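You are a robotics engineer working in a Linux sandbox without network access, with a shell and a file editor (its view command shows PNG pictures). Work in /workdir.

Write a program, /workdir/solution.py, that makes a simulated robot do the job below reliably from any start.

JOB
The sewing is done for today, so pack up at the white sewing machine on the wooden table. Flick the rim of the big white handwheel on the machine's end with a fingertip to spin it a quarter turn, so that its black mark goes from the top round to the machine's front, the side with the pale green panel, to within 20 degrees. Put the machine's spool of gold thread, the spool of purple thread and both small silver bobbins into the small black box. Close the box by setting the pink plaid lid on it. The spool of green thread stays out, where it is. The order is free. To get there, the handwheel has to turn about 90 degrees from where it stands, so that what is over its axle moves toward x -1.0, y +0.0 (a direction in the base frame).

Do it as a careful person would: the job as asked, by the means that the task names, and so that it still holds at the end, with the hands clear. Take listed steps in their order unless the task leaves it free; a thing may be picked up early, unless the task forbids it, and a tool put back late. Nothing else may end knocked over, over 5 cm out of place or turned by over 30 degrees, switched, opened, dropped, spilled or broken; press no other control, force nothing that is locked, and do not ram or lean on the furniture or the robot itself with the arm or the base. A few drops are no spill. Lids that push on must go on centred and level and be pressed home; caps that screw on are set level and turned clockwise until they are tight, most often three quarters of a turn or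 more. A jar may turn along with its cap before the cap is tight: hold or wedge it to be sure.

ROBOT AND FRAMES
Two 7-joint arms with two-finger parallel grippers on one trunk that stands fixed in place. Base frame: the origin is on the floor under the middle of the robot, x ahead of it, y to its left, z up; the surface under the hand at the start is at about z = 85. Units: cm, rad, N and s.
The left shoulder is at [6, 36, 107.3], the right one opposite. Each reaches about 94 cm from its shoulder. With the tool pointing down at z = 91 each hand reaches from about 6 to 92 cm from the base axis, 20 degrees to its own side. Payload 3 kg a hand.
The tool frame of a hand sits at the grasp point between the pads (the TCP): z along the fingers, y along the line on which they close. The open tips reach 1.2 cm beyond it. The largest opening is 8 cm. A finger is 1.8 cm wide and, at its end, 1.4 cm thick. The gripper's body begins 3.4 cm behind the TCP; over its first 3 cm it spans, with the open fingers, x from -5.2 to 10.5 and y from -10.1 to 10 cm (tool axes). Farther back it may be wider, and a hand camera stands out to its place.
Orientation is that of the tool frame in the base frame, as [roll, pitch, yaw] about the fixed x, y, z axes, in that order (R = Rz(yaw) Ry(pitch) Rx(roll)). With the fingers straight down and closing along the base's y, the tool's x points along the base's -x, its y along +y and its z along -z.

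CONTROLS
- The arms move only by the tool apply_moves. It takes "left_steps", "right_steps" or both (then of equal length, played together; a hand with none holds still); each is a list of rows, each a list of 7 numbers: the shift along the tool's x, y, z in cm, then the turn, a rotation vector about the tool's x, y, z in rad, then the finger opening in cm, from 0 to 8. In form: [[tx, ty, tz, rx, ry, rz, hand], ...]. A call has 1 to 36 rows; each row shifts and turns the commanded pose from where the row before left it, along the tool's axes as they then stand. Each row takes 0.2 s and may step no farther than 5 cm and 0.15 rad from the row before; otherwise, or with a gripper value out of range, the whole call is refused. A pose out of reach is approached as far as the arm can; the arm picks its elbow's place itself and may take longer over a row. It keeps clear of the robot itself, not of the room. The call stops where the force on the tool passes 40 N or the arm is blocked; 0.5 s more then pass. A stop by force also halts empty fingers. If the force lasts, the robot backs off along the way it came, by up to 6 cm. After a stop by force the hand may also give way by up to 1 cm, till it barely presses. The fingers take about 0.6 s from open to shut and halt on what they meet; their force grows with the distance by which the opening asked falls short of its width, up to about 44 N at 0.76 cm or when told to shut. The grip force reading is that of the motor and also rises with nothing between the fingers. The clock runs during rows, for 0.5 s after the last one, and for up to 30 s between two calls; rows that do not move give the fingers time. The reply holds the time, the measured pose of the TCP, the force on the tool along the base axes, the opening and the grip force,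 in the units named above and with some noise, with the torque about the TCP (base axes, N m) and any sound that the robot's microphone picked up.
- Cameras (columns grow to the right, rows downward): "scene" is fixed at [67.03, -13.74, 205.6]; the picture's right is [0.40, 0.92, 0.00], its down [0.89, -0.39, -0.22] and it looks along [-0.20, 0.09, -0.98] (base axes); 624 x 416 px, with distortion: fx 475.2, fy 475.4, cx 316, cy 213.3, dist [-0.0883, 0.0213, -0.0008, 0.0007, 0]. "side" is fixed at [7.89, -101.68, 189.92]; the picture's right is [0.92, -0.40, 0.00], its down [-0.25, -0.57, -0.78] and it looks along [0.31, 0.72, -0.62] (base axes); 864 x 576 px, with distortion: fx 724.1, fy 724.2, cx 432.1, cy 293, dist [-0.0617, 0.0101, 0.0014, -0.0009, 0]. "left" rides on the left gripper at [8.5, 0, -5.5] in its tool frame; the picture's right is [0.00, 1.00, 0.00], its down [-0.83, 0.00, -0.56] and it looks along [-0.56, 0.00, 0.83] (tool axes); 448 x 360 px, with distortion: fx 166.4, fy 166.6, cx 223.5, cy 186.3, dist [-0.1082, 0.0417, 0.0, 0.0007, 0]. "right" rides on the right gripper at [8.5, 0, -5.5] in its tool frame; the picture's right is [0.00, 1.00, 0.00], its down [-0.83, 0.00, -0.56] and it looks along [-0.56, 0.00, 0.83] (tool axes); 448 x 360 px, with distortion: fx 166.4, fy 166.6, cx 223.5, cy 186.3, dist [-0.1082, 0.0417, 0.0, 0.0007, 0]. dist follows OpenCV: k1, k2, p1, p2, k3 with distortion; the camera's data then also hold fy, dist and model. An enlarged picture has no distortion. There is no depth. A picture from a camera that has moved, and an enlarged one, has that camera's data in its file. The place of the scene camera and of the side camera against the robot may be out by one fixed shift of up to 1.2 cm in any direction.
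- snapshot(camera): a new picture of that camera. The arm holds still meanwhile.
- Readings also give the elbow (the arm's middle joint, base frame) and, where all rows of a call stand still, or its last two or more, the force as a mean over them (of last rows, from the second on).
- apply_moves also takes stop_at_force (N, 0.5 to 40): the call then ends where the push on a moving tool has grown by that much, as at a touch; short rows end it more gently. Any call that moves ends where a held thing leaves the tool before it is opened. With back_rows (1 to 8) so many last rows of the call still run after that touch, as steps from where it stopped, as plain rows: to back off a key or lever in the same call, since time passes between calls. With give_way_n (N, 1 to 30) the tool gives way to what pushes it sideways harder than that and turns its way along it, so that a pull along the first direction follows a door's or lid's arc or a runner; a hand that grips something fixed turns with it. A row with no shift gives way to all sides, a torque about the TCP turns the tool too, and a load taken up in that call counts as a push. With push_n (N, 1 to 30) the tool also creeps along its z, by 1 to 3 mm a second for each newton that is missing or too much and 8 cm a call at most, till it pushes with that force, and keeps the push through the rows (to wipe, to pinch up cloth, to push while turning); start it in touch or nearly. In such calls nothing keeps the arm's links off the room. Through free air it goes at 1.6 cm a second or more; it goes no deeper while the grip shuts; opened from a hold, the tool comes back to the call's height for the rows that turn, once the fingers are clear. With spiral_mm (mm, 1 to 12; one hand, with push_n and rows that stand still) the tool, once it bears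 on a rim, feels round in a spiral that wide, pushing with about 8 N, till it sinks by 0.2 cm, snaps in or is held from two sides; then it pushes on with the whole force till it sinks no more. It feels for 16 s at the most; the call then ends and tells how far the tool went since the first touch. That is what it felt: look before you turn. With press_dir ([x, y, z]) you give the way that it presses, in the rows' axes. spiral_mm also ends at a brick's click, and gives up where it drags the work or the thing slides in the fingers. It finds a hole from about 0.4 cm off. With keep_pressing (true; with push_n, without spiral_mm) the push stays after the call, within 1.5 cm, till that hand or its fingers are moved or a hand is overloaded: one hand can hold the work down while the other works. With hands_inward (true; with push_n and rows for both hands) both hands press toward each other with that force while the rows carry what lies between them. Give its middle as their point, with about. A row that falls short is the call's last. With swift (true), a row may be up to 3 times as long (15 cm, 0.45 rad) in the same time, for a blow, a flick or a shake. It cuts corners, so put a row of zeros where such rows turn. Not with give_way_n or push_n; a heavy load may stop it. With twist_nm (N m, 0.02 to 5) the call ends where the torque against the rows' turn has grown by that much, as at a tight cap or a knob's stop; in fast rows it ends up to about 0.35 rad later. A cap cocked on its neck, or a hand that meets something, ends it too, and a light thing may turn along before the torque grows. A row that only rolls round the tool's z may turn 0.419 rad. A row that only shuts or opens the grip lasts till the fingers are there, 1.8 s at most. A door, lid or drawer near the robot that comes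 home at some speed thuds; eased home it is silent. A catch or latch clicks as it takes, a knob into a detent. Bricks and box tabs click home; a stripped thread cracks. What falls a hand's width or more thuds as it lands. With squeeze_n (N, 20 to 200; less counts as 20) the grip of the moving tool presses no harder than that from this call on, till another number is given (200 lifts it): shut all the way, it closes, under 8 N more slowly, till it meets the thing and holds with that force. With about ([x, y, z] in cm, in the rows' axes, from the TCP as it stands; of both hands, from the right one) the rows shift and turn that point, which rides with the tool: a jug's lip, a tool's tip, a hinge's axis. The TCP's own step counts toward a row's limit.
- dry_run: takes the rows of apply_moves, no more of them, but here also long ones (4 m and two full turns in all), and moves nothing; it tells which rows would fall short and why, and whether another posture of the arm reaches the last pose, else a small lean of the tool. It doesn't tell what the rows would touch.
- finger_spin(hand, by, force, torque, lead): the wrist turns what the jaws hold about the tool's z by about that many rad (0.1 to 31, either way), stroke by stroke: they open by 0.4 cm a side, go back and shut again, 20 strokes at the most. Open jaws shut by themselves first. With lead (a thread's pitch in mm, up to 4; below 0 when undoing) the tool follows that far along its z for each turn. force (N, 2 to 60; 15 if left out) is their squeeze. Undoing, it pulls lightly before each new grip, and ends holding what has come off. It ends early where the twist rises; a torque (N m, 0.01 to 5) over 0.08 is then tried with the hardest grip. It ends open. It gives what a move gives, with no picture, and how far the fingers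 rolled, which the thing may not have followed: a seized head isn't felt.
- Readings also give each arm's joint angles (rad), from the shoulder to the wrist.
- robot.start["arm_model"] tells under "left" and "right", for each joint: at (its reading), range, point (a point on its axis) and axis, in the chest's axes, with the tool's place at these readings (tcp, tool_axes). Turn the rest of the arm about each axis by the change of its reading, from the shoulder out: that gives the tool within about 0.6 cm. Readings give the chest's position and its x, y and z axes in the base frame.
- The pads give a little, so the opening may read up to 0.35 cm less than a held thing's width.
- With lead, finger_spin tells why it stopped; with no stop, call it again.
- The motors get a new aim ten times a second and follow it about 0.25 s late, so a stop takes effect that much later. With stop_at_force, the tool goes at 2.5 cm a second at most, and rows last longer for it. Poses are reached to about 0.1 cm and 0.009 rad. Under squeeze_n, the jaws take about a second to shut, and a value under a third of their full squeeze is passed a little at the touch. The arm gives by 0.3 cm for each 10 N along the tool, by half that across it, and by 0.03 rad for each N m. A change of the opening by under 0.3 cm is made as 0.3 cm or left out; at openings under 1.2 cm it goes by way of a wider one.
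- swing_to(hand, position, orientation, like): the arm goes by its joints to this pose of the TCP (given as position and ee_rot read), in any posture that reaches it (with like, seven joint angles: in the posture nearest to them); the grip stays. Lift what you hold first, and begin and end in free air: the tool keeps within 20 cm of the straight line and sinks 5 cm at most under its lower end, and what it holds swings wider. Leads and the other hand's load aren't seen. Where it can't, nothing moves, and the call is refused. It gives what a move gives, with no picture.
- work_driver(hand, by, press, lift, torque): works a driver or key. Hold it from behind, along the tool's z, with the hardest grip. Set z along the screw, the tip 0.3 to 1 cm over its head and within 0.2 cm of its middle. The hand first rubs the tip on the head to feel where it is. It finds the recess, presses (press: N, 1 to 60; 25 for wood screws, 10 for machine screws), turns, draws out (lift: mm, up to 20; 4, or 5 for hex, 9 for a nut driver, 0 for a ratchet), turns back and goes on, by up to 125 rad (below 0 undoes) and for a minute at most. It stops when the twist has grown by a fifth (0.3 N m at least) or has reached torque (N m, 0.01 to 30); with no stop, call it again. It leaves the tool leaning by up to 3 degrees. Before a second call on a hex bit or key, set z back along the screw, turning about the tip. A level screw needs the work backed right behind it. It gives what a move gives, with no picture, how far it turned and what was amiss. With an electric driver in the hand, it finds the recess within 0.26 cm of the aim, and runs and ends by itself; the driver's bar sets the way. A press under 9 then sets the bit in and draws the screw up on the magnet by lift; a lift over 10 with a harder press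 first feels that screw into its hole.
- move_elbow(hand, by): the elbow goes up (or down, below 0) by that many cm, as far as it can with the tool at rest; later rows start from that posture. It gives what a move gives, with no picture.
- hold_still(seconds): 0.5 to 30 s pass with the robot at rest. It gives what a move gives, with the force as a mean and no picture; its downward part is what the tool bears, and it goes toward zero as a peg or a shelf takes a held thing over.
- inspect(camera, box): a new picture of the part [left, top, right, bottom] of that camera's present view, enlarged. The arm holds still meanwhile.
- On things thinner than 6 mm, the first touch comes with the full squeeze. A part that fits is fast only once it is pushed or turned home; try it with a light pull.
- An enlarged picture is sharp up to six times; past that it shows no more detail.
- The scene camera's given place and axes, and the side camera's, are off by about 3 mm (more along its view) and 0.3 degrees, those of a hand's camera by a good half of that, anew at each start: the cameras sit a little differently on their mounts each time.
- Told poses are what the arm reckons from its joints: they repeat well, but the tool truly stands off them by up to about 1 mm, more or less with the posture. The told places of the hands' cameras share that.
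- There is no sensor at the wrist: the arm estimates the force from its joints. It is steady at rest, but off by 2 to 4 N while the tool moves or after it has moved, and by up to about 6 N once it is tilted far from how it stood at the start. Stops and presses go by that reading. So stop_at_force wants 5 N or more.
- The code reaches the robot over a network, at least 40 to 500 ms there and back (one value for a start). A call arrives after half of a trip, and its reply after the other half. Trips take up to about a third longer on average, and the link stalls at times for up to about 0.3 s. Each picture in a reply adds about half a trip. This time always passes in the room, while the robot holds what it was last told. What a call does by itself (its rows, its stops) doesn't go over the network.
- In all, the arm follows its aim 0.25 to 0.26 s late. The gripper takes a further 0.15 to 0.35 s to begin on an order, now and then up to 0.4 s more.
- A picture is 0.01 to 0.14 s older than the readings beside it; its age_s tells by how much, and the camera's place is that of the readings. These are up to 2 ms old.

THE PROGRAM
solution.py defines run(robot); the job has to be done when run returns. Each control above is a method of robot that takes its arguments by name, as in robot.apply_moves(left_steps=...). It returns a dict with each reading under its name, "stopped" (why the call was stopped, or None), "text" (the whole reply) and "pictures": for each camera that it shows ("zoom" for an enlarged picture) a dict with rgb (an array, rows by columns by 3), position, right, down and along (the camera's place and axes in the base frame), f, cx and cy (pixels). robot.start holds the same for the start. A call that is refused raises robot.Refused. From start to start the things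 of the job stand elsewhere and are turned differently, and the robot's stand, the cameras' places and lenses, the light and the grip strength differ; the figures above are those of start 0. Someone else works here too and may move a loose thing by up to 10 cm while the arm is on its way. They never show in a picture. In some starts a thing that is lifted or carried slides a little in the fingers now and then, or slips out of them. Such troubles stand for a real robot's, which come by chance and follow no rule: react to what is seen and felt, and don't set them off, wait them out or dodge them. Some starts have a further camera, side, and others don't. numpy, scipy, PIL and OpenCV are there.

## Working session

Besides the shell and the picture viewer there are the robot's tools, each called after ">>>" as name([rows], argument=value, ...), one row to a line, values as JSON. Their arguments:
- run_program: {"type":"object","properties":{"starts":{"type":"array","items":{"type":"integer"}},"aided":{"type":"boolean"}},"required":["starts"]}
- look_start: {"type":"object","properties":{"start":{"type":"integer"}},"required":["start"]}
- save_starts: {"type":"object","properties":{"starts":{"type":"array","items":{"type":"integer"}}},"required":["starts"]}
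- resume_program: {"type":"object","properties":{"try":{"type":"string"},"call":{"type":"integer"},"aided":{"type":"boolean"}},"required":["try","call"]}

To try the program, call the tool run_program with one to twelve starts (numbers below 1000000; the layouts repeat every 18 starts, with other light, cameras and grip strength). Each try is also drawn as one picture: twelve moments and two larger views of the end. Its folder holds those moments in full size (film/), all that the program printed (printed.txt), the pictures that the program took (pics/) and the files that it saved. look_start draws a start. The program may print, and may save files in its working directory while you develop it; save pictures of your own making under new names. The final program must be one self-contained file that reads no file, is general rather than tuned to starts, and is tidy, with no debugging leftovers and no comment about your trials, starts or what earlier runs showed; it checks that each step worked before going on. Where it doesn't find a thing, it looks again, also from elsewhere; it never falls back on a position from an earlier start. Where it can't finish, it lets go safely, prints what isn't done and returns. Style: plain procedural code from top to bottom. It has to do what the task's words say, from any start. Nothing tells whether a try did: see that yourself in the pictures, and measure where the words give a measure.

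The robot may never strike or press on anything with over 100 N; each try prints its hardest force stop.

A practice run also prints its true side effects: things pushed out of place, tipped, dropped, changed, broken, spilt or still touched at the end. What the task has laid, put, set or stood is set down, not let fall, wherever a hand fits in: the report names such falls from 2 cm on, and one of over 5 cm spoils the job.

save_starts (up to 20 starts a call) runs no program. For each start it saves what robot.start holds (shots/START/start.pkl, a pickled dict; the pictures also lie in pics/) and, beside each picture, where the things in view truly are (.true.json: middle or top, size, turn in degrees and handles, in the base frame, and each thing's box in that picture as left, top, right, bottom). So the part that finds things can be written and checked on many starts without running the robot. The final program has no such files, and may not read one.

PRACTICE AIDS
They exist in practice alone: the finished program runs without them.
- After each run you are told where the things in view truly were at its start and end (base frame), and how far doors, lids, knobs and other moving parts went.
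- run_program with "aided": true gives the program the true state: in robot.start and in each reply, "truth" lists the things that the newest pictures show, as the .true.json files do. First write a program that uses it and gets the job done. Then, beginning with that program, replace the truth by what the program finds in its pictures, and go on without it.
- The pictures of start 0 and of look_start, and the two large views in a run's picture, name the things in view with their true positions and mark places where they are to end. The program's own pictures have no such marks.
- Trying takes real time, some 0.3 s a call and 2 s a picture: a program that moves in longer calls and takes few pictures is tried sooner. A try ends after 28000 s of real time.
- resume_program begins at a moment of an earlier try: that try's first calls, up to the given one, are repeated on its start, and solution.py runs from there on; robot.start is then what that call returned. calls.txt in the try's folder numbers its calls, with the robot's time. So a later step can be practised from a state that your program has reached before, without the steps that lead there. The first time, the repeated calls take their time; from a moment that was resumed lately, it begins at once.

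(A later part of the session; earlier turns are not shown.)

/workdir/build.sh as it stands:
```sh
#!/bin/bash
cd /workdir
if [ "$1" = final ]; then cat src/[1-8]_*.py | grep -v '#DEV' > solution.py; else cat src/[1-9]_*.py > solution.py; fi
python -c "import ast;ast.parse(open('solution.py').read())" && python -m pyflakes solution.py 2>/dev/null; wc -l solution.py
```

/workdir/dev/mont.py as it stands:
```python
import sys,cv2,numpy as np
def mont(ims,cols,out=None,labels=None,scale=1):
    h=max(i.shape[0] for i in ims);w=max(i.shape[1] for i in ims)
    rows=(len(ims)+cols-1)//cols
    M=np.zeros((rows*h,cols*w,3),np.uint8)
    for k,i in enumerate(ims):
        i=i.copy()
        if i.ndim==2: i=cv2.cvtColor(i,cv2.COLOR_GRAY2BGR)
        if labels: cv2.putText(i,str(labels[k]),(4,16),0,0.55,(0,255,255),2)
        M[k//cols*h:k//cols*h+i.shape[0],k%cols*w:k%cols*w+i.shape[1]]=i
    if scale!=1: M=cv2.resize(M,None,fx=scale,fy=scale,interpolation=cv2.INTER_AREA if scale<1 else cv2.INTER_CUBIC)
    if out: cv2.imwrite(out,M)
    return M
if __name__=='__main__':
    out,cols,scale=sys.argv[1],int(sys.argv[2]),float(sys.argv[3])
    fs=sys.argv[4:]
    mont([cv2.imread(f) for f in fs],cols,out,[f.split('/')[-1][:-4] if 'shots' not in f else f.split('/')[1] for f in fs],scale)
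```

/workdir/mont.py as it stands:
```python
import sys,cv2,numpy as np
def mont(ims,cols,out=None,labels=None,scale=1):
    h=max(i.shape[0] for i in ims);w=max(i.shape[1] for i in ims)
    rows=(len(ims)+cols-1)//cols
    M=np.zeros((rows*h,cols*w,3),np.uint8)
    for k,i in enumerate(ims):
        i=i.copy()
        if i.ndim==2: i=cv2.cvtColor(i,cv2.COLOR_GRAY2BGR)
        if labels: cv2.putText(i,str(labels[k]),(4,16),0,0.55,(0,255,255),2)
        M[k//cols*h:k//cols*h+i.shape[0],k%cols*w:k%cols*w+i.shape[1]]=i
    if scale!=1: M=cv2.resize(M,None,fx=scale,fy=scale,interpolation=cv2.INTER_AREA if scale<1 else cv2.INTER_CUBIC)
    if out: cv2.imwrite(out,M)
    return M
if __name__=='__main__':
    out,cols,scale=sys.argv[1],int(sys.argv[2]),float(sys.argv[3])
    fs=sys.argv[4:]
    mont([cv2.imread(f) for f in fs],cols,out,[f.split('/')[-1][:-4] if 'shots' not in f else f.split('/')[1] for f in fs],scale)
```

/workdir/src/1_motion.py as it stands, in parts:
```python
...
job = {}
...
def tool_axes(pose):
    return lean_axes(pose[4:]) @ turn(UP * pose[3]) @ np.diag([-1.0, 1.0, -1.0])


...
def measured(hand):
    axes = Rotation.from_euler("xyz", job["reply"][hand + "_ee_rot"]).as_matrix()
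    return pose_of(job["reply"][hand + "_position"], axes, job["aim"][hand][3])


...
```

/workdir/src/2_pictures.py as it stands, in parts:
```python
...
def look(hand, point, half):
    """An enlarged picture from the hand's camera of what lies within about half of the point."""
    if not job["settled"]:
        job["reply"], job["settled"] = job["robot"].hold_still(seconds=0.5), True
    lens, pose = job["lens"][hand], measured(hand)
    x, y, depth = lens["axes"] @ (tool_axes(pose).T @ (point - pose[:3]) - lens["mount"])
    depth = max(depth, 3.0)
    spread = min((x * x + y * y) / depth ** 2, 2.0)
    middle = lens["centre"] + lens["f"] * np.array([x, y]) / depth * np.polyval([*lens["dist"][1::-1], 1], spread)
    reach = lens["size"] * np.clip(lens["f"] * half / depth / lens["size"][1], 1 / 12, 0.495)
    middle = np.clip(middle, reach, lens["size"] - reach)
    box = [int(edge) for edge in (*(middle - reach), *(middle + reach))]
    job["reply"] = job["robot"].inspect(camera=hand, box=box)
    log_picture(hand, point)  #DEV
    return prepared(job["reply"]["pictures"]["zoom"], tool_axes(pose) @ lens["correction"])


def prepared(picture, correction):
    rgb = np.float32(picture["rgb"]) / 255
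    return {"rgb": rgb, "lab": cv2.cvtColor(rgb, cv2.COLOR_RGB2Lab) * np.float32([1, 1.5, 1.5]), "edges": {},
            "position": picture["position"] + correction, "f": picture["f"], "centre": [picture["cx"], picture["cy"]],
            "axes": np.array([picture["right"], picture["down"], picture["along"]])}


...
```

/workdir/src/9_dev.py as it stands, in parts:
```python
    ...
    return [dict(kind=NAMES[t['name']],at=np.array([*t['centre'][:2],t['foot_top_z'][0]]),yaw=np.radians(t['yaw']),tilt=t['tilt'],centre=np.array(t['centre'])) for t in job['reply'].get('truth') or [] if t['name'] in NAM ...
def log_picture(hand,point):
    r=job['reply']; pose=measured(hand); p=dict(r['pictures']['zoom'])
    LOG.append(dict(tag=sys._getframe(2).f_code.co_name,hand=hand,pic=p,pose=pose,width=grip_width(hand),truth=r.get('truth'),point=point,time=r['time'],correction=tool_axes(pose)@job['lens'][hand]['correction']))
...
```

```bash
cd /workdir && cat src/5_job.py
```

```text
# ---------------------------------------------------------------- the handwheel

def wheel_pose(ahead, up, back=0.0):
    """The right hand, level and open, with its lower fingertip so far past the wheel's front and over its axle."""
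    return make_pose(job["wheel"] + [ahead - 4.45, -WHEEL_HALF_WIDTH - back, 4.68 + up], 0, [0, np.pi / 2])


def flick(half, depth):
    """Brush one fingertip down the front of the rim, from half over the axle to half under it."""
    ends = depth + max(abs(half) - 0.7, 0) ** 2 / 12.5
    clear = ends - 0.8
    if move("right", wheel_pose(clear, half, 4), wheel_pose(clear, half)):
        move("right", wheel_pose(ends, half), wheel_pose(depth, 0), wheel_pose(ends, -half),
             wheel_pose(clear, -half), step=4.7)
    up = job["aim"]["right"][2] - wheel_pose(0, 0)[2]
    move("right", wheel_pose(clear - 0.3, up), wheel_pose(clear - 0.3, up, 5))


def spin_wheel():
    """Flick the wheel till its mark stands at the front. True if it does."""
    job["opening"]["right"], depth, before, missed = 8.0, 0.1, None, 0
    for _ in range(10):
        angle = see_wheel() if travel("right", wheel_pose(2.5 - missed % 3, 0, 11 + missed % 3)) else None
        if angle is None:
            missed += 1
            continue
        missing = wrap(np.pi / 2 - angle)
        if abs(missing) < np.radians(9):
            return True
        if before is not None and abs(wrap(angle - before)) < 0.25 * min(abs(missing), 1):
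            depth = min(depth + 0.15, 0.6)
        flick(4.5 * np.sign(missing) if abs(missing) > 1.15 else WHEEL_RADIUS * missing / 2, depth)
        before = angle
    return False


# ---------------------------------------------------------------- taking and setting down

def wide_opening(kind):
    return {"lid": 8.0, "bobbin": 3.4}.get(kind, 4.0)


def grip_pose(thing, yaw, lean):
    """The pose in which the fingers hold a thing; the tips lean away from the camera by lean."""
    offset = UP * HANG[shape_of(thing["kind"])]
    if thing["kind"] == "bobbin":
        offset = np.r_[-1.1 * lean * heading(yaw), 0.2 + TIP * np.cos(lean) + FINGER_HALF_WIDTH[0] * abs(np.sin(lean))]
    elif thing["kind"] != "lid":
        offset = offset - UP * 0.9 * abs(lean)
    return make_pose(thing["at"] + offset, yaw, lean * heading(yaw))


def grip_ways(hand, thing, leans):
    """Runs of three poses to look at a thing from, to stand ready and to grip it."""
    on_pin = thing["at"][2] > TABLE + 20
    yaws = yaws_for(hand, thing["yaw"], np.pi) if thing["kind"] == "lid" else yaws_for(hand, 0, np.pi / 12)
    for lean in leans:
        for yaw in yaws:
            grip = grip_pose(thing, yaw, lean)
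            back = UP if on_pin else -tool_axes(grip)[:, 2]
            yield [shifted(grip, back * (9 if on_pin else (HOVER - grip[2]) / back[2])), shifted(grip, back * 4), grip]


def holds(hand, kind):
    if kind == "lid":
        return in_hand(hand, kind) is not None
    return abs(grip_width(hand) - size_of(kind)[0] + 0.1) < 0.35


def let_go(hand, kind):
    set_fingers(hand, wide_opening(kind))


def approach(hand, thing, leans):
    """Bring the open fingers right over a thing, looking at it on the way. Returns the way to it, or None."""
    opening = job["opening"][hand] = wide_opening(thing["kind"])
    stage = 0
    for _ in range(8):
        way = choose_way(hand, grip_ways(hand, thing, leans), opening, thing)
        if way is None:
            return None
        miss = way[max(stage - 1, 0)] - job["aim"][hand]
        if stage and (np.linalg.norm(miss[:3]) > 1.2 or np.linalg.norm(miss[3:]) > 0.3):
            stage = 0
            rise(hand, way[0][2])
        if stage == 2:
            return way
        if not (move(hand, way[1]) if stage else travel(hand, way[0])) or not look_again(hand, thing):
            rise(hand, way[0][2])
            return None
        stage += 1
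    return None


def close_fingers(hand, kind):
    """Close the fingers on a thing. The soft lid is only just touched, since it has to keep its width."""
    if kind != "lid":
        set_fingers(hand, 0.0)
        return holds(hand, kind)
    for opening in (6.7, 6.72, 6.75, 6.78):
        set_fingers(hand, 7.1)
        set_fingers(hand, opening)
        job["reply"] = job["robot"].hold_still(seconds=1.0)
        print("   lid width", grip_width(hand))  #DEV
        if grip_width(hand) > 6.65:
            return True
        let_go(hand, kind)
    return False


def take(hand, thing, leans):
    """Grip a thing and lift it. Returns the way that the hand took, or None."""
    kind, way = thing["kind"], approach(hand, thing, leans)
    if way is None:
        return None
    if move(hand, way[1]) and feel_toward(hand, way[2]) and close_fingers(hand, kind):
        trace("gripped yaw %.1f lean %.2f" % (way[2][3], np.hypot(*way[2][4:])), hand, kind)  #DEV
        forget(thing)
        move(hand, way[1], step=2.0)
        move(hand, way[0])
        trace("lifted", hand, kind)  #DEV
        if holds(hand, kind):
            return way
    trace("take failed", hand, kind)  #DEV
    let_go(hand, kind)
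    move(hand, way[0])
    return None


def set_aside(hand, thing, grip):
    """Stand the held thing on a free part of the table that both hands reach, with the lean of its grip."""
    kind, offset, half = thing["kind"], grip[:3] - thing["at"], size_of(thing["kind"])[0] / 2
    spots = grid(np.arange(half - 44, -22 - half, 2) + job["wheel"][0], np.arange(-24, 25, 3), [TABLE])
    spots = sorted(spots[distance_to_things(spots + UP) > half + 4.5], key=lambda spot: (
        np.linalg.norm(spot[:2] - job["aim"][hand][:2]) + 40 * max(0.7, *[strain(either, spot) for either in HANDS])))
    ends = [np.r_[spot + offset, grip[3:]] for spot in spots]
    way = choose_way(hand, ([shifted(end, UP * 9), shifted(end, UP * 2.5), end] for end in ends), wide_opening(kind))
    if way is None or not travel(hand, way[0]) or not holds(hand, kind):
        return False
    move(hand, way[1])
    feel_toward(hand, way[2])
    trace("set aside", hand, kind)  #DEV
    let_go(hand, kind)
    job["things"].append(dict(thing, at=way[2][:3] - offset))
    move(hand, way[0])
    return True


def put_down(hand, kind):
    """Stand whatever the hand still holds on the table and open the fingers."""
    print("   PUT DOWN", hand, kind, job["reply"]["time"])  #DEV
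    rise(hand)
    for _ in range(2):
        pose = job["aim"][hand]
        thing = {"kind": kind, "at": np.r_[pose[:2], TABLE], "yaw": pose[3]}
        if not holds(hand, kind) or set_aside(hand, thing, grip_pose(thing, pose[3], pose[4:] @ heading(pose[3]))):
            break
    let_go(hand, kind)
    rise(hand)


def locate(kind):
    """A thing of this kind, searched for if none is known, or None."""
    if not things_of(kind) or not things_of("box"):
        if kind not in THREADS or not things_of("spool") or not things_of("box"):
            search()
    for spool in things_of("spool") if kind in THREADS else []:
        if not things_of(kind):
            approach(hands_for(spool["at"])[0], spool, LEANS)
    if kind == "gold" and not things_of(kind):
        for hand in HANDS:
            park(hand)
        job["things"] += filter(None, [find_gold_on_pin()])
    return min(things_of(kind), key=lambda thing: thing["at"][0], default=None) if things_of("box") else None


def fetch(kind):
    """Get a thing of this kind into an upright hand that also reaches the box. Returns the hand, or None."""
    opening, unseen = wide_opening(kind), 0
    for attempt in range(8):
        thing = locate(kind)
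        unseen += thing is None
        if unseen == len(SURVEY_PLACES):
            break
        if thing is None:
            continue
        box = things_of("box")[0]
        limit = max(1, strain(hands_for(box["at"])[0], box["at"]))
        direct = [hand for hand in hands_for(thing["at"], box["at"])
                  if strain(hand, thing["at"]) <= 1 and strain(hand, box["at"]) <= limit
                  and box_view(hand, box, kind) is not None
                  and choose_way(hand, grip_ways(hand, thing, [0]), opening, thing) is not None]
        if direct:
            hand = direct[attempt // 2 % len(direct)]
            if take(hand, thing, [0]):
                return hand
            continue
        for hand in hands_for(thing["at"]):
            if choose_way(hand, grip_ways(hand, thing, LEANS), opening, thing) is not None:
                way = take(hand, thing, LEANS)
                if way and not set_aside(hand, thing, way[2]):
                    put_down(hand, kind)
                break
        else:
            print("   no way to reach", kind, thing["at"])  #DEV
            forget(thing)
    return None


# ---------------------------------------------------------------- filling the box

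def box_view(hand, box, kind):
    """The pose from which the hand looks into the box, turned as it has to be to put this kind there."""
    ways = []
    for yaw in yaws_for(hand, box["yaw"] + (0 if kind in ("lid", "fingers") else np.pi / 2), np.pi):
        low = make_pose(box["at"] + UP * 2.0, yaw)
        ways.append([shifted(at_height(low, 103), np.r_[heading(yaw) * 7, 0]), at_height(low, 95), low])
    way = choose_way(hand, ways, 2.0, box)
    return way and way[0]


def look_into_box(hand, kind):
    """Go to the box and see where it stands and what is in it. Returns the box, or None."""
    for _ in range(6):
        if not things_of("box"):
            search([hand])
            continue
        box = things_of("box")[0]
        view = box_view(hand, box, kind)
        if view is None or not travel(hand, view):
            return None
        expected = dict(box)
        if look_again(hand, box) and np.linalg.norm(box["at"] - expected["at"]) < 1 and abs(box["yaw"] - expected["yaw"]) < 0.2:
            return box
    return None


def contents_along(side):
    """The box's contents as rows of place along and across the box (from its other end if side is -1), radius and top."""
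    rows = [[*side * item["at"][:2], SIZE[item["kind"]][0] / 2, BOX_FLOOR + SIZE[item["kind"]][2]]
            for item in job["contents"]]
    return np.reshape(rows, (-1, 4))


def bobbin_side():
    """1 if the bobbins stand toward the box's forward end, else -1."""
    return 1 if sum(item["at"][0] for item in job["contents"] if item["kind"] == "bobbin") >= 0 else -1


def spot_margins(spots, kind, contents):
    """How much room a thing and the fingers round it have at spots of place, twist and height in the box."""
    radius, place = size_of(kind)[0] / 2, spots[:, :2]
    margin = (BOX_INSIDE - radius - np.abs(place)).min(axis=1)
    tips = spots[:, 3] - TIP
    along, across = heading(spots[:, 2]).T, heading(spots[:, 2] + np.pi / 2).T
    inner = radius + 0.15
    for level, item in [(RIM, None)] + [(item[3], item) for item in contents]:
        thick = np.interp(level - tips, FINGER_FROM_TIP, FINGER_THICKNESS)
        half = np.interp(level - tips, FINGER_FROM_TIP, FINGER_HALF_WIDTH)
        if item is None:
            reach = np.abs(place) + np.abs(along) * (inner + thick)[:, None] + np.abs(across) * half[:, None]
            room = (BOX_INSIDE - reach).min(axis=1)
        else:
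            apart = item[:2] - place
            margin = np.minimum(margin, np.linalg.norm(apart, axis=1) - item[2] - radius)
            room = np.hypot(np.maximum(np.abs((apart * along).sum(axis=1)) - inner - thick, 0),
                            np.maximum(np.abs((apart * across).sum(axis=1)) - half, 0)) - item[2]
        margin = np.where(tips > level + 0.15, margin, np.minimum(margin, room))
    return margin


def plan_spot(kind, contents):
    """Where to lower a thing into the box, and where to slide it to there; the bobbins' end lies ahead."""
    lowest = max(BOX_FLOOR + 0.1 + HANG[shape_of(kind)], RIM + 0.25 - 3.4)
    spots = grid(np.arange(-2.8, 2.81, 0.1), np.arange(-1.6, 1.61, 0.1), [-0.15, 0, 0.15],
                 lowest + np.array([0, 0.8, 1.5]))
    margin = spot_margins(spots, kind, contents)
    cost = 0.12 * (spots[:, 3] - lowest) + 0.2 * np.abs(spots[:, 2])
    if kind == "bobbin":
        cost += 0.1 * np.abs(np.abs(spots[:, 1]) - 1.2) + 0.03 * np.abs(spots[:, 0] - 0.1)
    elif (contents[:, 2] > 1.2).sum() == 0:
        tucked = np.argmax(np.where(spots[:, 3] == lowest, np.minimum(margin, 0.05) * 10, -99)
                           + 0.5 * spots[:, 0] + np.abs(spots[:, 1]) - 5 * np.abs(spots[:, 2]))
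        best = np.argmax(np.minimum(margin, 0.5) - 5 * cost - 0.1 * np.linalg.norm(spots - spots[tucked], axis=1))
        return spots[best], spots[tucked]
    best = np.argmax(np.minimum(margin, 0.35) - cost)
    if margin[best] < 0.2: print("   spot", kind, spots[best].round(2), "margin", margin[best].round(2))  #DEV
    return spots[best], spots[best]


def stow(hand, kind):
    """Set the held thing down in the box. True if the box then holds one such thing more."""
    box = look_into_box(hand, kind)
    held = in_hand(hand, kind) if box and holds(hand, kind) else None
    if held is None or abs(held["at"][0]) > 0.6 or abs(held["axes"][0, 2]) > 0.15:
        return False
    count, side = packed(shape_of(kind)), bobbin_side()
    hand_yaw = job["aim"][hand][3] + wrap(box["yaw"] + np.pi / 2 - job["aim"][hand][3], np.pi)
    slid = np.r_[heading(hand_yaw) * held["at"][0], max(held["at"][2] - HANG[shape_of(kind)] - 0.1, 0)]
    lowered, tucked = [make_pose(box["at"] + turn(UP * box["yaw"]) @ [*side * spot[:2], spot[3] - TABLE] + slid,
                                 hand_yaw + spot[2]) for spot in plan_spot(kind, contents_along(side))]
    above = shifted(lowered, UP * (RIM + 1.5 - BOX_FLOOR))
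    if not (move(hand, at_height(above, HOVER), above) and holds(hand, kind) and box_in_place(hand, box)):
        return False
    if not feel_toward(hand, lowered) and job["aim"][hand][2] > lowered[2] + 0.9:
        trace("blocked", hand, kind)  #DEV
        return False
    trace("down", hand, kind)  #DEV
    if not box_in_place(hand, box):
        return False
    move(hand, at_height(tucked, job["aim"][hand][2]), step=0.5)
    set_fingers(hand, size_of(kind)[0] + 0.3)
    rise(hand, 96)
    let_go(hand, kind)
    return look_into_box(hand, kind) is not None and packed(shape_of(kind)) > count


def push_bobbins_to_end():
    """Make room for the spools: the shut fingers push the bobbins to one end of the box."""
    for _ in range(3):
        if not things_of("box") or packed("spool") or not packed("bobbin"):
            return
        hand = hands_for(things_of("box")[0]["at"])[0]
        job["opening"][hand] = 0.0
        box = look_into_box(hand, "fingers")
        last = min(contents_along(bobbin_side())[:, 0], default=3)
        if box is None or not -0.8 < last < 2.6:
            return
        hand_yaw = job["aim"][hand][3] + wrap(box["yaw"] - job["aim"][hand][3], np.pi)
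        start, end, back = [make_pose(box["at"] + np.r_[heading(box["yaw"]) * bobbin_side() * along, 2.05], hand_yaw)
                            for along in (max(last - 2.4, -2.85), 1.08, 0.7)]
        if (move(hand, at_height(start, HOVER), at_height(start, RIM + 2)) and box_in_place(hand, box)
                and feel_toward(hand, start)):
            feel_toward(hand, end)
            move(hand, back)
        rise(hand, 96)


def pack(kind):
    """Put the thing or things of this kind into the box. True if they are in it."""
    shape = shape_of(kind)
    wanted = 2 if kind == "bobbin" else packed(shape) + 1
    for _ in range(6):
        if packed(shape) >= wanted:
            break
        hand = fetch(kind)
        if hand is None:
            if things_of("box"):
                look_into_box(hands_for(things_of("box")[0]["at"])[0], kind)
            break
        if not any(rise(hand) and holds(hand, kind) and stow(hand, kind) for _ in range(2)):
            put_down(hand, kind)
            look_into_box(hand, kind)
    return packed(shape) >= wanted


# ---------------------------------------------------------------- closing the box

def lid_pose(box, yaw, held, offset, height, tilt):
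    """The hand's pose that puts the lid's lower edge at this height, offset and tilted toward one corner."""
    frame = turn(UP * yaw)
    axes = lean_axes((frame @ [-0.07 * tilt, -0.10 * tilt, 0])[:2]) @ frame @ held["axes"].T
    return pose_of(box["at"] + frame @ [offset, offset, height - TABLE] - axes @ held["at"], axes, yaw)


def set_lid(hand):
    """Hook the held lid over one corner of the box, then level it, lower it and let go. True if it was let go."""
    box = look_into_box(hand, "lid")
    held = in_hand(hand, "lid")
    if box is None or held is None:
        return False
    yaw = job["aim"][hand][3] + wrap(box["yaw"] - job["aim"][hand][3], np.pi)
    above = lid_pose(box, yaw, held, 0.4, RIM + 1.8, 1)
    held = in_hand(hand, "lid") if move(hand, at_height(above, HOVER), above) and box_in_place(hand, box) else None
    if held is None:
        return False
    trace("over", hand, "lid")  #DEV
    for offset, height, tilt in ((0.4, RIM, 1), (-0.3, RIM, 1), (-0.35, RIM - 0.2, 0.15), (-0.35, RIM - 0.6, 0)):
        move(hand, lid_pose(box, yaw, held, offset, height, tilt), step=0.25)
    trace("level", hand, "lid")  #DEV
    goal = lid_pose(box, yaw, held, -0.3, SEATED_LID, 0)
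    for _ in range(3):
        touched = not feel_toward(hand, goal)
        trace("seat", hand, "lid")  #DEV
        held, pose = in_hand(hand, "lid"), measured(hand)
        gap = 0 if held is None else (pose[:3] + tool_axes(pose) @ held["at"])[2] - SEATED_LID
        if touched or gap < 0.3:
            break
        goal = shifted(goal, -UP * gap)
    if gap > 0.5 or not box_in_place(hand, box):
        return False
    let_go(hand, "lid")
    rise(hand)
    return True


def close_box():
    """Put the lid on the box. True if it is seen to sit there."""
    for _ in range(4):
        hand = fetch("lid")
        if hand is None:
            return False
        if not any(rise(hand) and set_lid(hand) for _ in range(2)):
            put_down(hand, "lid")
        elif lid_is_on(hand, things_of("box")[0]):
            return True
    return False


# ---------------------------------------------------------------- the job

def do_job(done):
    """Do the steps one after another and note in done which of them were seen to work."""
    for hand in HANDS:
        set_fingers(hand, 8.0)
        job["lens"][hand]["calibrated"] = calibrate(hand)
    gold = find_gold_on_pin()
    if gold is None:
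        return
    job["things"], job["wheel"] = [gold], gold["at"] - SPOOL_PIN
    search()
    done["wheel"] = spin_wheel()
    for kind in ("bobbin", "gold", "purple") * 2:
        if not done[kind]:
            if kind != "bobbin":
                push_bobbins_to_end()
            done[kind] = pack(kind)
    done["lid"] = close_box()
    for hand in HANDS:
        park(hand)


def run(robot):
    start = robot.start
    job.update({"robot": robot, "reply": start, "arm_model": start["arm_model"], "chest": np.array(start["chest position"]),
                "first posture": {hand: list(start[hand + "_joint angles"]) for hand in HANDS},
                "aim": {hand: np.zeros(6) for hand in HANDS}, "opening": {hand: 8.0 for hand in HANDS},
                "settled": True, "things": [], "contents": [], "searches": 0})
    job["aim"] = {hand: measured(hand) for hand in HANDS}
    job["lens"] = {hand: lens_of(hand) for hand in HANDS}
    done = dict.fromkeys(STEPS, False)
    do_job(done)
    missing = [text for step, text in STEPS.items() if not done[step]]
    print("Not done: " + "; ".join(missing) + "." if missing else "All done.")
```

>>> run_program(starts=[0,22], aided=true)

```text
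start 0: the program crashed; ended at 2 s after 2 calls; force stops 0; side effects: none; picture: runs/020_start0/film.png
truly, at the start (base frame, cm): handwheel middle [79.0, 1.9, 109.0], turned to -0.0 degrees (shut 0.0, open 360.0); bobbin middle [65.6, 31.3, 85.6], turned 40.0 degrees; black pin box middle [35.5, -3.4, 87.6], turned 7.0 degrees; bobbin middle [51.9, 14.0, 85.6], turned 64.0 degrees; gold topstitching thread middle [81.5, 10.0, 116.6], turned -90.0 degrees; thread spool middle [49.5, -40.4, 87.1], turned 118.0 degrees; plaid box lid middle [42.1, 10.9, 86.2], turned 122.0 degrees
truly, at the end (base frame, cm): handwheel middle [79.0, 1.9, 109.0], turned to -0.0 degrees (shut 0.0, open 360.0); bobbin middle [65.6, 31.3, 85.6], turned 40.0 degrees; black pin box middle [35.5, -3.4, 87.6], turned 7.0 degrees; bobbin middle [51.9, 14.0, 85.6], turned 64.0 degrees; gold topstitching thread middle [81.5, 10.0, 116.6], turned -90.0 degrees; thread spool middle [49.5, -40.4, 87.1], turned 118.0 degrees; plaid box lid middle [42.1, 10.9, 86.2], turned 122.0 degrees
truly, parts that move: handwheel turns from 0 (shut) to 360 (open) degrees: -0 at the start, -0 to -0 on the way, -0 at the end
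Traceback (most recent call last):
  File "solution.py", line 1220, in run
    try: real_run(robot)
         ~~~~~~~~^^^^^^^
  File "solution.py", line 1181, in run
    do_job(done)
    ~~~~~~^^^^^^
  File "solution.py", line 1155, in do_job
    job["lens"][hand]["calibrated"] = calibrate(hand)
                                      ~~~~~~~~~^^^^^^
  File "solution.py", line 581, in calibrate
    picture, outline = look(hand, measured(hand)[:3], 6), OUTLINES["open fingers"]
                       ~~~~^^^^^^^^^^^^^^^^^^^^^^^^^^^^^
  File "solution.py", line 364, in look
    log_picture(hand, point)  #DEV
    ~~~~~~~~~~~^^^^^^^^^^^^^
  File "solution.py", line 1192, in log_picture
    r=job['reply']; pose=measured(hand); p=dict(r['pictures']['zoom'])
                         ~~~~~~~~^^^^^^
  File "solution.py", line 104, in measured
    axes = Rotation.from_euler("xyz", job["reply"][hand + "_ee_rot"]).as_matrix()
                                      ~~~~~~~~~~~~^^^^^^^^^^^^^^^^^^
KeyError: 'left_ee_rot'

During handling of the above exception, another exception occurred:

Traceback (most recent call last):
  File "solution.py", line 1221, in run
    finally: print('t',job['reply']['time'],[(c['kind'][0],*c['at'][:2].round(1).tolist()) for c in job['contents']]); pickle.dump(dict(log=LOG,lens=job['lens'],wheel=job.get('wheel'),start={k:v for k,v in robot.start.items() if k!='pictures'}),open('log.pkl','wb'))
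                       ~~~~~~~~~~~~^^^^^^^^
KeyError: 'time'

start 22: the program crashed; ended at 2 s after 2 calls; force stops 0; side effects: none; picture: runs/020_start22/film.png
truly, at the start (base frame, cm): handwheel middle [69.0, 1.9, 109.0], turned to -0.0 degrees (shut 0.0, open 360.0); bobbin middle [55.5, 8.6, 85.6], turned 166.0 degrees; black pin box middle [23.8, -8.8, 87.6], turned -152.0 degrees; bobbin middle [31.3, 24.9, 85.6], turned 1.0 degrees; gold topstitching thread middle [71.5, 10.0, 116.6], turned -90.0 degrees; thread spool middle [31.7, -19.3, 87.1], turned -65.0 degrees; plaid box lid middle [25.1, 6.0, 86.2], turned -4.0 degrees; stitch dial middle [58.5, 11.7, 107.2], turned to -40.0 degrees (shut -40.0, open 40.0)
truly, at the end (base frame, cm): handwheel middle [69.0, 1.9, 109.0], turned to -0.0 degrees (shut 0.0, open 360.0); bobbin middle [55.5, 8.6, 85.6], turned 166.0 degrees; black pin box middle [23.8, -8.8, 87.6], turned -152.0 degrees; bobbin middle [31.3, 24.9, 85.6], turned 1.0 degrees; gold topstitching thread middle [71.5, 10.0, 116.6], turned -90.0 degrees; thread spool middle [31.7, -19.3, 87.1], turned -65.0 degrees; plaid box lid middle [25.1, 6.0, 86.2], turned -4.0 degrees; stitch dial middle [58.5, 11.7, 107.2], turned to -40.0 degrees (shut -40.0, open 40.0)
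truly, parts that move: handwheel turns from 0 (shut) to 360 (open) degrees: -0 at the start, -0 to -0 on the way, -0 at the end; stitch dial turns from -40 (shut) to 40 (open) degrees: -40 at the start, -40 to -40 on the way, -40 at the end
Traceback (most recent call last):
  File "solution.py", line 1220, in run
    try: real_run(robot)
         ~~~~~~~~^^^^^^^
  File "solution.py", line 1181, in run
    do_job(done)
    ~~~~~~^^^^^^
  File "solution.py", line 1155, in do_job
    job["lens"][hand]["calibrated"] = calibrate(hand)
                                      ~~~~~~~~~^^^^^^
  File "solution.py", line 581, in calibrate
    picture, outline = look(hand, measured(hand)[:3], 6), OUTLINES["open fingers"]
                       ~~~~^^^^^^^^^^^^^^^^^^^^^^^^^^^^^
  File "solution.py", line 364, in look
    log_picture(hand, point)  #DEV
    ~~~~~~~~~~~^^^^^^^^^^^^^
  File "solution.py", line 1192, in log_picture
    r=job['reply']; pose=measured(hand); p=dict(r['pictures']['zoom'])
                         ~~~~~~~~^^^^^^
  File "solution.py", line 104, in measured
    axes = Rotation.from_euler("xyz", job["reply"][hand + "_ee_rot"]).as_matrix()
                                      ~~~~~~~~~~~~^^^^^^^^^^^^^^^^^^
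KeyError: 'left_ee_rot'

During handling of the above exception, another exception occurred:

Traceback (most recent call last):
  File "solution.py", line 1221, in run
    finally: print('t',job['reply']['time'],[(c['kind'][0],*c['at'][:2].round(1).tolist()) for c in job['contents']]); pickle.dump(dict(log=LOG,lens=job['lens'],wheel=job.get('wheel'),start={k:v for k,v in robot.start.items() if k!='pictures'}),open('log.pkl','wb'))
                       ~~~~~~~~~~~~^^^^^^^^
KeyError: 'time'
```

```bash
cd /workdir && python - <<'E'
import re
p='src/2_pictures.py'; s=open(p).read()
s=s.replace('''    job["reply"] = job["robot"].inspect(camera=hand, box=box)
    log_picture(hand, point)  #DEV
    return prepared(job["reply"]["pictures"]["zoom"], tool_axes(pose) @ lens["correction"])''','''    reply = job["robot"].inspect(camera=hand, box=box)
    log_picture(hand, point, reply)  #DEV
    return prepared(reply["pictures"]["zoom"], tool_axes(pose) @ lens["correction"])''')
open(p,'w').write(s)
p='src/9_dev.py'; s=open(p).read()
s=s.replace('''def log_picture(hand,point):
    r=job['reply']; pose=measured(hand); p=dict(r['pictures']['zoom'])''','''def log_picture(hand,point,reply):
    r=job['reply']; pose=measured(hand); p=dict(reply['pictures']['zoom']); r['truth']=reply.get('truth')''')
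open(p,'w').write(s)
E
./build.sh
```

```text
1221 solution.py
```

>>> run_program(starts=[0,22], aided=true)

```text
start 0: the program ran to its end; ended at 1387 s after 642 calls; force stops 0; side effects: none; picture: runs/021_start0/film.png
truly, at the start (base frame, cm): handwheel middle [79.0, 1.9, 109.0], turned to -0.0 degrees (shut 0.0, open 360.0); bobbin middle [65.6, 31.3, 85.6], turned 40.0 degrees; black pin box middle [35.5, -3.4, 87.6], turned 7.0 degrees; bobbin middle [51.9, 14.0, 85.6], turned 64.0 degrees; gold topstitching thread middle [81.5, 10.0, 116.6], turned -90.0 degrees; thread spool middle [49.5, -40.4, 87.1], turned 118.0 degrees; plaid box lid middle [42.1, 10.9, 86.2], turned 122.0 degrees
truly, at the end (base frame, cm): handwheel middle [79.0, 1.9, 109.0], turned to 91.5 degrees (shut 0.0, open 360.0); bobbin middle [38.5, -1.6, 86.0], turned 161.0 degrees; black pin box middle [35.7, -3.1, 87.6], turned 8.0 degrees; bobbin middle [38.8, -3.8, 86.0], turned -20.0 degrees; gold topstitching thread middle [81.5, 10.0, 116.6], turned -90.0 degrees; thread spool middle [36.1, -1.8, 87.5], turned 133.0 degrees; plaid box lid middle [35.7, -3.0, 89.6], turned -172.0 degrees
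truly, parts that move: handwheel turns from 0 (shut) to 360 (open) degrees: -0 at the start, -0 to 99.5 on the way, 91.5 at the end; stitch dial turns from -40 (shut) to 40 (open) degrees: -40 at the start, -40 to -40 on the way, -40 at the end; sewing machine power key slides from 0 (shut) to 2 (open) mm: -0 at the start, -0 to -0 on the way, -0 at the end; iron heat dial turns from 0 (shut) to 270 (open) degrees: 0 at the start, 0 to 0 on the way, 0 at the end; presser foot lever turns from 0 (shut) to 45 (open) degrees: 0 at the start, 0 to 0 on the way, 0 at the end; presser foot slides from 0 (shut) to 10 (open) mm: 0 at the start, 0 to 0 on the way, 0 at the end
-3|0.61) lid(42,11|0.52) green(45,-30|0.88) purple(49,-40|0.88)
   GONE gold [ 81.2   9.9 114.5] 541.0
   SEARCH t 559.8 #103 box(35,-3|0.61) lid(42,11|0.53) purple(49,-40|0.90) green(45,-30|0.90)
   GONE gold [ 81.2  10.  114.5] 594.7
   SEARCH t 612.8 #115 box(35,-3|0.67) lid(42,11|0.47) purple(49,-40|0.91) green(45,-30|0.90)
   GONE gold [ 81.2   9.9 114.5] 647.7
   SEARCH t 667.6 #127 box(35,-3|0.61) lid(42,11|0.51) purple(49,-40|0.89) green(45,-30|0.89)
   GONE gold [ 81.2   9.9 114.5] 710.5
   held purple rel [-0.79  0.19  1.15] tilt 0.11 score 0.40 err 1.75 t 757.3 #136
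   held purple rel [-0.77  0.19  1.13] tilt 0.11 score 0.41 err 1.70 t 763.0 #138
   PUT DOWN right purple 763.0
   set aside r purple rel [0.1 0.  1.9] tilt 0 w 2.53 at [46.3 -0.1 89.1] t 771.4 
   MOVE FAILED left 838.4 [-0.02 -0.17 -0.1  -0.    0.   -0.01] [ 38.  36. 142.   0.   0.   0.] stopped in row 5 (left hand): the arm was blocked (forearm on something outside)
   SEARCH t 841.9 #155 box(35,-3|0.62) lid(42,11|0.55) green(45,-30|0.91)
   GONE gold [ 81.    9.9 114.5] 882.9
   SEARCH t 901.2 #167 box(35,-3|0.66) lid(42,11|0.47) green(45,-30|0.90)
   GONE gold [ 81.1   9.9 114.5] 939.1
   SEARCH t 959.2 #179 box(35,-3|0.63) lid(42,11|0.53) green(45,-30|0.89)
   GONE gold [ 81.1   9.9 114.5] 997.5
   SEARCH t 1017.2 #191 box(35,-3|0.60) lid(42,11|0.54) green(45,-30|0.90)
   GONE gold [ 81.    9.9 114.5] 1052.8
   SEARCH t 1071.7 #203 box(35,-3|0.66) lid(42,11|0.47) green(45,-30|0.90)
   GONE gold [ 81.    9.9 114.5] 1106.7
   SEARCH t 1127.4 #215 box(35,-3|0.59) lid(42,11|0.51) green(45,-30|0.87)
   GONE gold [ 81.1   9.9 114.5] 1166.4
   SEARCH t 1186.3 #227 box(35,-3|0.59) lid(42,11|0.53) green(45,-30|0.90)
   GONE gold [ 81.1   9.9 114.5] 1231.0
   SEARCH t 1252.2 #239 box(35,-3|0.67) lid(42,11|0.47) green(45,-30|0.90)
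   GONE gold [ 81.    9.9 114.5] 1305.2
   MOVE FAILED left 1320.9 [-0.44 -9.42 -6.8  -0.29  0.01 -0.01] [ 38.  36. 142.   0.   0.   0.] stopped in row 16 (left hand): the arm was blocked (forearm on something outside
   SWING left [ 37.6  26.6 135.2  -0.3   0.   -0. ] False
   lid width 6.7
   MOVE FAILED right 1369.1 [-0.14 -0.25  0.16  0.    0.05  0.08] [35.5 -3.1 92.5  3.3  0.   0. ] stopped in row 1 (right hand): the held thing left the tool; the commanded pose 
   wall score 0.37 box err 0.59 t 1373.4 #252
   lid on: z 0.11 tilt 0.018 score 0.64 [0.2 0.4]
Not done: the gold spool into the box.
t 1387.3 [('s', 0.6, 1.3), ('b', 3.0, 1.1), ('b', 3.0, -1.1)]

start 22: the program ran to its end; ended at 487 s after 290 calls; force stops 0; side effects: none; picture: runs/021_start22/film.png
truly, at the start (base frame, cm): handwheel middle [69.0, 1.9, 109.0], turned to -0.0 degrees (shut 0.0, open 360.0); bobbin middle [55.5, 8.6, 85.6], turned 166.0 degrees; black pin box middle [23.8, -8.8, 87.6], turned -152.0 degrees; bobbin middle [31.3, 24.9, 85.6], turned 1.0 degrees; gold topstitching thread middle [71.5, 10.0, 116.6], turned -90.0 degrees; thread spool middle [31.7, -19.3, 87.1], turned -65.0 degrees; plaid box lid middle [25.1, 6.0, 86.2], turned -4.0 degrees; stitch dial middle [58.5, 11.7, 107.2], turned to -40.0 degrees (shut -40.0, open 40.0)
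truly, at the end (base frame, cm): handwheel middle [69.0, 1.9, 109.0], turned to 86.0 degrees (shut 0.0, open 360.0); bobbin middle [26.2, -6.8, 86.0], turned 108.0 degrees; black pin box middle [23.9, -9.2, 87.6], turned -153.0 degrees; bobbin middle [27.3, -9.3, 86.0], turned -76.0 degrees; gold topstitching thread middle [24.0, -7.7, 87.5], turned -108.0 degrees; thread spool middle [23.7, -10.4, 87.5], turned -76.0 degrees; plaid box lid middle [23.8, -9.2, 89.6], turned 27.0 degrees; start and stop key middle [61.4, 37.0, 104.0], slid to -0.0 (shut 0.0, open 0.2)
truly, parts that move: handwheel turns from 0 (shut) to 360 (open) degrees: -0 at the start, -0 to 86 on the way, 86 at the end; stitch dial turns from -40 (shut) to 40 (open) degrees: -40 at the start, -40 to -40 on the way, -40 at the end; presser foot lever turns from 0 (shut) to 45 (open) degrees: 0 at the start, 0 to 0 on the way, 0 at the end; start and stop key slides from 0 (shut) to 2 (open) mm: -0 at the start, -0 to -0 on the way, -0 at the end; sewing machine power key slides from 0 (shut) to 2 (open) mm: -0 at the start, -0 to -0 on the way, -0 at the end; iron heat dial turns from 0 (shut) to 270 (open) degrees: 0 at the start, 0 to 0 on the way, 0 at the end
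0.69
   calib right [-0.03  0.11 -0.23] 0.65
   SEARCH t 21.0 #12 gold(72,10|0.39) box(24,-9|0.52) lid(25,6|0.60) green(35,-30|0.86) spool(32,-19|0.65) bobbin(56,9|0.66) bobbin(31,25|0.51)
   wheel -3 (7) score 0.41 moved [-0.1 -0.1 -0. ] err [-0.01 -0.06 -0.04] -0.0
   wheel 79 (6) score 0.42 moved [-0. -0. -0.] err [-0.03 -0.08 -0.06] 79.0
   wheel 87 (7) score 0.41 moved [-0.  0.  0.] err [-0.03 -0.07 -0.04] 86.0
   MOVE FAILED left 68.2 [ 0.55  2.06 15.69  0.57  0.06  0.02] [35.4 26.  99.  -2.9 -0.3 -0.1] stopped in row 22 (left hand): the arm was blocked (forearm on something outside
   TRAVEL FAILED left [35.4 26.  99.  -2.9 -0.3 -0.1] False
   MOVE FAILED left 79.2 [ 0.52  1.83 14.82  0.49  0.05  0.02] [35.4 26.  99.  -2.9 -0.3 -0.1] stopped in row 23 (left hand): the arm was blocked; the commanded pose is now th
   MOVE FAILED left 86.3 [2.200e-01 8.200e-01 1.133e+01 2.000e-01 2.000e-02 1.000e-02] [35.4 26.  99.  -2.9 -0.3 -0.1] stopped in row 5 (left hand): the arm was blocked; the commanded pose is now the
   TRAVEL FAILED left [35.4 26.  99.  -2.9 -0.3 -0.1] False
   MOVE FAILED left 97.8 [1.800e-01 4.200e-01 1.043e+01 1.100e-01 1.000e-02 1.000e-02] [35.4 26.  99.  -2.9 -0.3 -0.1] stopped in row 26 (left hand): the arm was blocked; the commanded pose is now th
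   MOVE FAILED left 106.8 [0.15 0.37 9.74 0.07 0.   0.  ] [35.4 26.  99.  -2.9 -0.3 -0.1] stopped in row 2 (left hand): the arm was blocked (forearm on something outside)
   TRAVEL FAILED left [35.4 26.  99.  -2.9 -0.3 -0.1] False
   gripped yaw -2.9 lean 0.30 l bobbin rel [-0.2  0.   1.1] tilt 0 w 1.95 at [31.8 25.  86.6] t 134.2 
   set aside l bobbin rel [-0.2  0.   1.1] tilt 0 w 1.95 at [40.3 15.1 86.6] t 142.2 
   gripped yaw 0.0 lean 0.42 l bobbin rel [-0.1  0.   1.2] tilt 0 w 1.95 at [55.   8.6 86.6] t 211.2 
   set aside l bobbin rel [-0.1 -0.   1.2] tilt 0 w 1.95 at [43.6 15.  86.6] t 219.6 
   gripped yaw -0.8 lean 0.20 l gold rel [0.4 0.  1.8] tilt 0 w 2.48 at [ 71.5  10.  118.4] t 304.1 
   set aside l gold rel [ 0.3 -0.   1.8] tilt 0 w 2.48 at [44.3  8.9 89. ] t 314.0 stopped in row 5 (left hand): the force on the tool changed 
   seen purple [ 31.7 -19.4  85. ] -> [ 31.8 -19.2  85. ] score 0.65 err 0.09 t 360.2 #45
   set aside l purple rel [-0. -0.  2.] tilt 0 w 2.51 at [ 40.3 -15.   89.1] t 384.6 
   lid width 6.63
   lid width 6.79
   lid on: z -0.00 tilt 0.006 score 0.69 [-0.1 -0.4]
All done.
t 486.8 [('s', 0.8, 1.2), ('s', -0.7, -1.0), ('b', 3.0, -1.7), ('b', 3.1, 1.0)]
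```

```bash
cd /workdir && head -20 runs/021_start0/printed.txt; cat logsheet.py; grep -n "blocked" -B3 runs/021_start22/calls.txt | cut -c1-260 | head -40
```

```text
   calib left [ 0.19  0.18 -0.22] 0.61
   calib right [-0.11 -0.16 -0.52] 0.68
   SEARCH t 22.3 #12 gold(81,10|0.37) box(35,-3|0.61) lid(42,11|0.55) purple(49,-40|0.90) green(45,-30|0.90) bobbin(65,31|0.61) bobbin(52,14|0.53)
   wheel -3 (7) score 0.46 moved [0.4 0.1 0. ] err [0.02 0.02 0.02] -0.0
   wheel 101 (7) score 0.46 moved [ 0. -0. -0.] err [ 0.02  0.01 -0.01] 99.5
   wheel 92 (6) score 0.48 moved [-0. -0.  0.] err [ 0.02  0.01 -0.  ] 91.5
   GONE bobbin [65.4 31.3 85. ] 119.4
   SEARCH t 134.9 #33 gold(81,10|0.37) box(35,-3|0.67) lid(42,11|0.47) purple(49,-40|0.92) green(45,-30|0.89) bobbin(64,38|0.53)
   gripped yaw 0.0 lean 0.30 l bobbin rel [-0.2 -0.   1.1] tilt 1 w 1.92 at [64.  38.2 86.6] t 168.8 
   set aside l bobbin rel [-0.1  0.   1.1] tilt 1 w 1.92 at [53.7  0.  86.7] t 179.0 
   GONE gold [ 81.1   9.9 114.5] 276.1
   SEARCH t 297.2 #55 box(35,-3|0.62) lid(42,11|0.52) green(45,-30|0.89) purple(49,-40|0.89)
   GONE gold [ 81.2   9.9 114.5] 343.4
   SEARCH t 362.6 #67 box(35,-3|0.62) lid(42,11|0.54) purple(49,-40|0.91) green(45,-30|0.91)
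   GONE gold [ 81.2   9.9 114.5] 413.3
   SEARCH t 432.4 #79 box(35,-3|0.67) lid(42,11|0.48) purple(49,-40|0.92) green(45,-30|0.89)
   GONE gold [ 81.1   9.9 114.5] 479.4
   SEARCH t 499.7 #91 box(35,-3|0.61) lid(42,11|0.52) green(45,-30|0.88) purple(49,-40|0.88)
   GONE gold [ 81.2   9.9 114.5] 541.0
   SEARCH t 559.8 #103 box(35,-3|0.61) lid(42,11|0.53) purple(49,-40|0.90) green(45,-30|0.90)
import pickle,sys,glob,cv2
from mont import mont
run=sys.argv[1]; L=pickle.load(open(glob.glob(f'runs/{run}*/log.pkl')[0],'rb'))['log']
sel=[int(a) for a in sys.argv[2:]] or range(len(L))
mont([L[i]['pic']['rgb'][:,:,::-1].copy() for i in sel],4,'v/a.png',['%d %s'%(i,L[i]['tag']) for i in sel])
```

View /workdir/runs/021_start22/film.png

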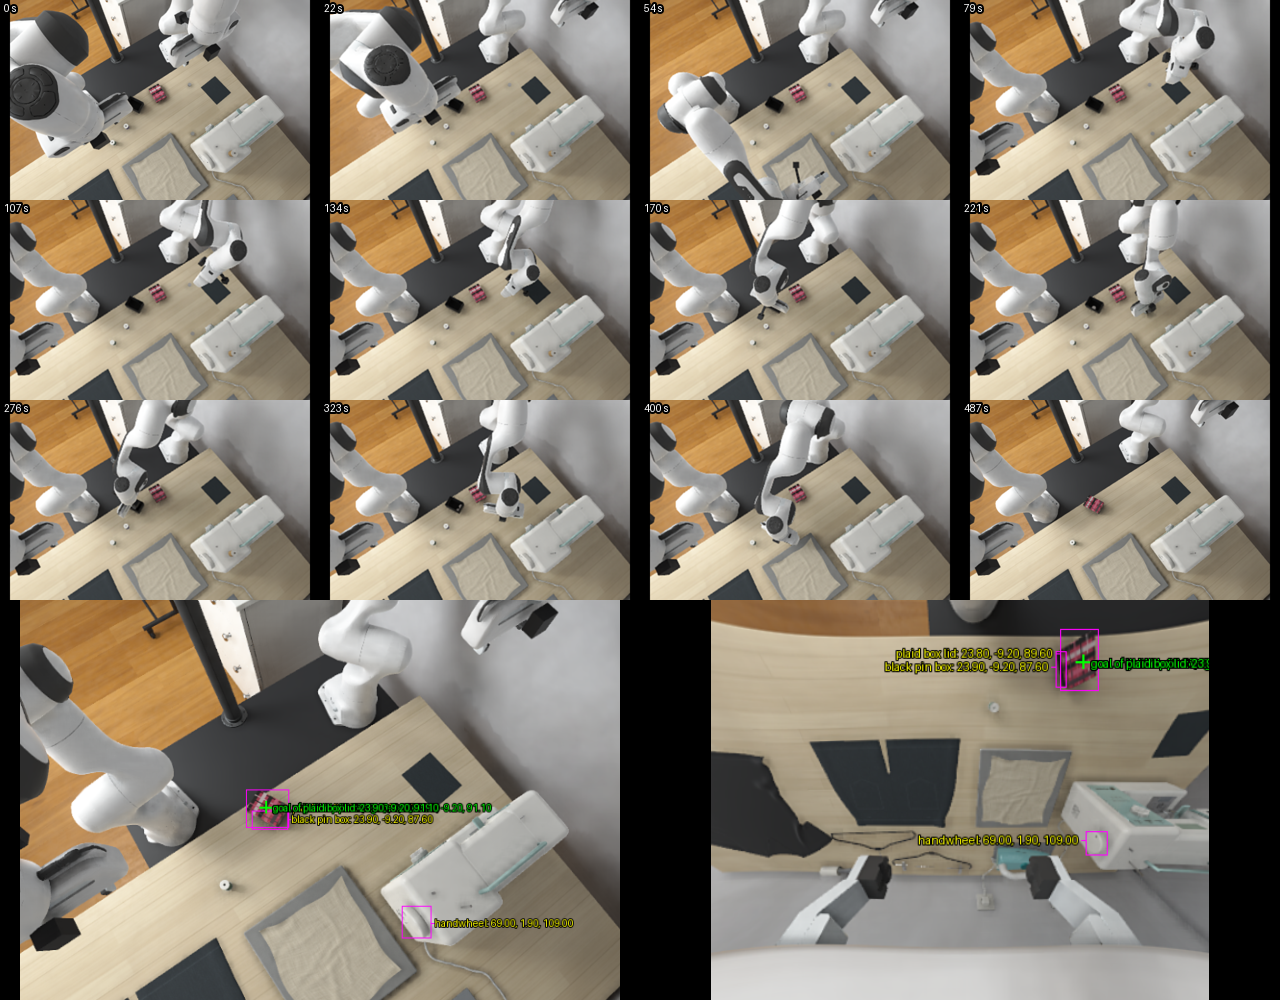

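```bash
cd /workdir && sed -n 25,45p runs/021_start22/calls.txt | cut -c1-300; ls runs/021_start22; python logsheet.py 021_start0 44 45 46 47 135 136 137 138
```

```text
25 38.1 s inspect
26 40.2 s apply_moves
27 41.9 s apply_moves
28 43.3 s apply_moves
29 44.6 s apply_moves
30 45.9 s hold_still
31 46.2 s inspect
32 48.7 s apply_moves
33 51.1 s apply_moves
34 52.5 s apply_moves
35 53.8 s apply_moves
36 55.1 s hold_still
37 55.4 s inspect
38 63.0 s apply_moves
39 68.2 s apply_moves
40 73.1 s apply_moves
41 79.2 s apply_moves
42 80.2 s apply_moves
43 86.3 s apply_moves
44 91.8 s apply_moves
45 97.8 s apply_moves
calls.txt
film
film.png
log.pkl
pics
printed.txt
solution.py
```

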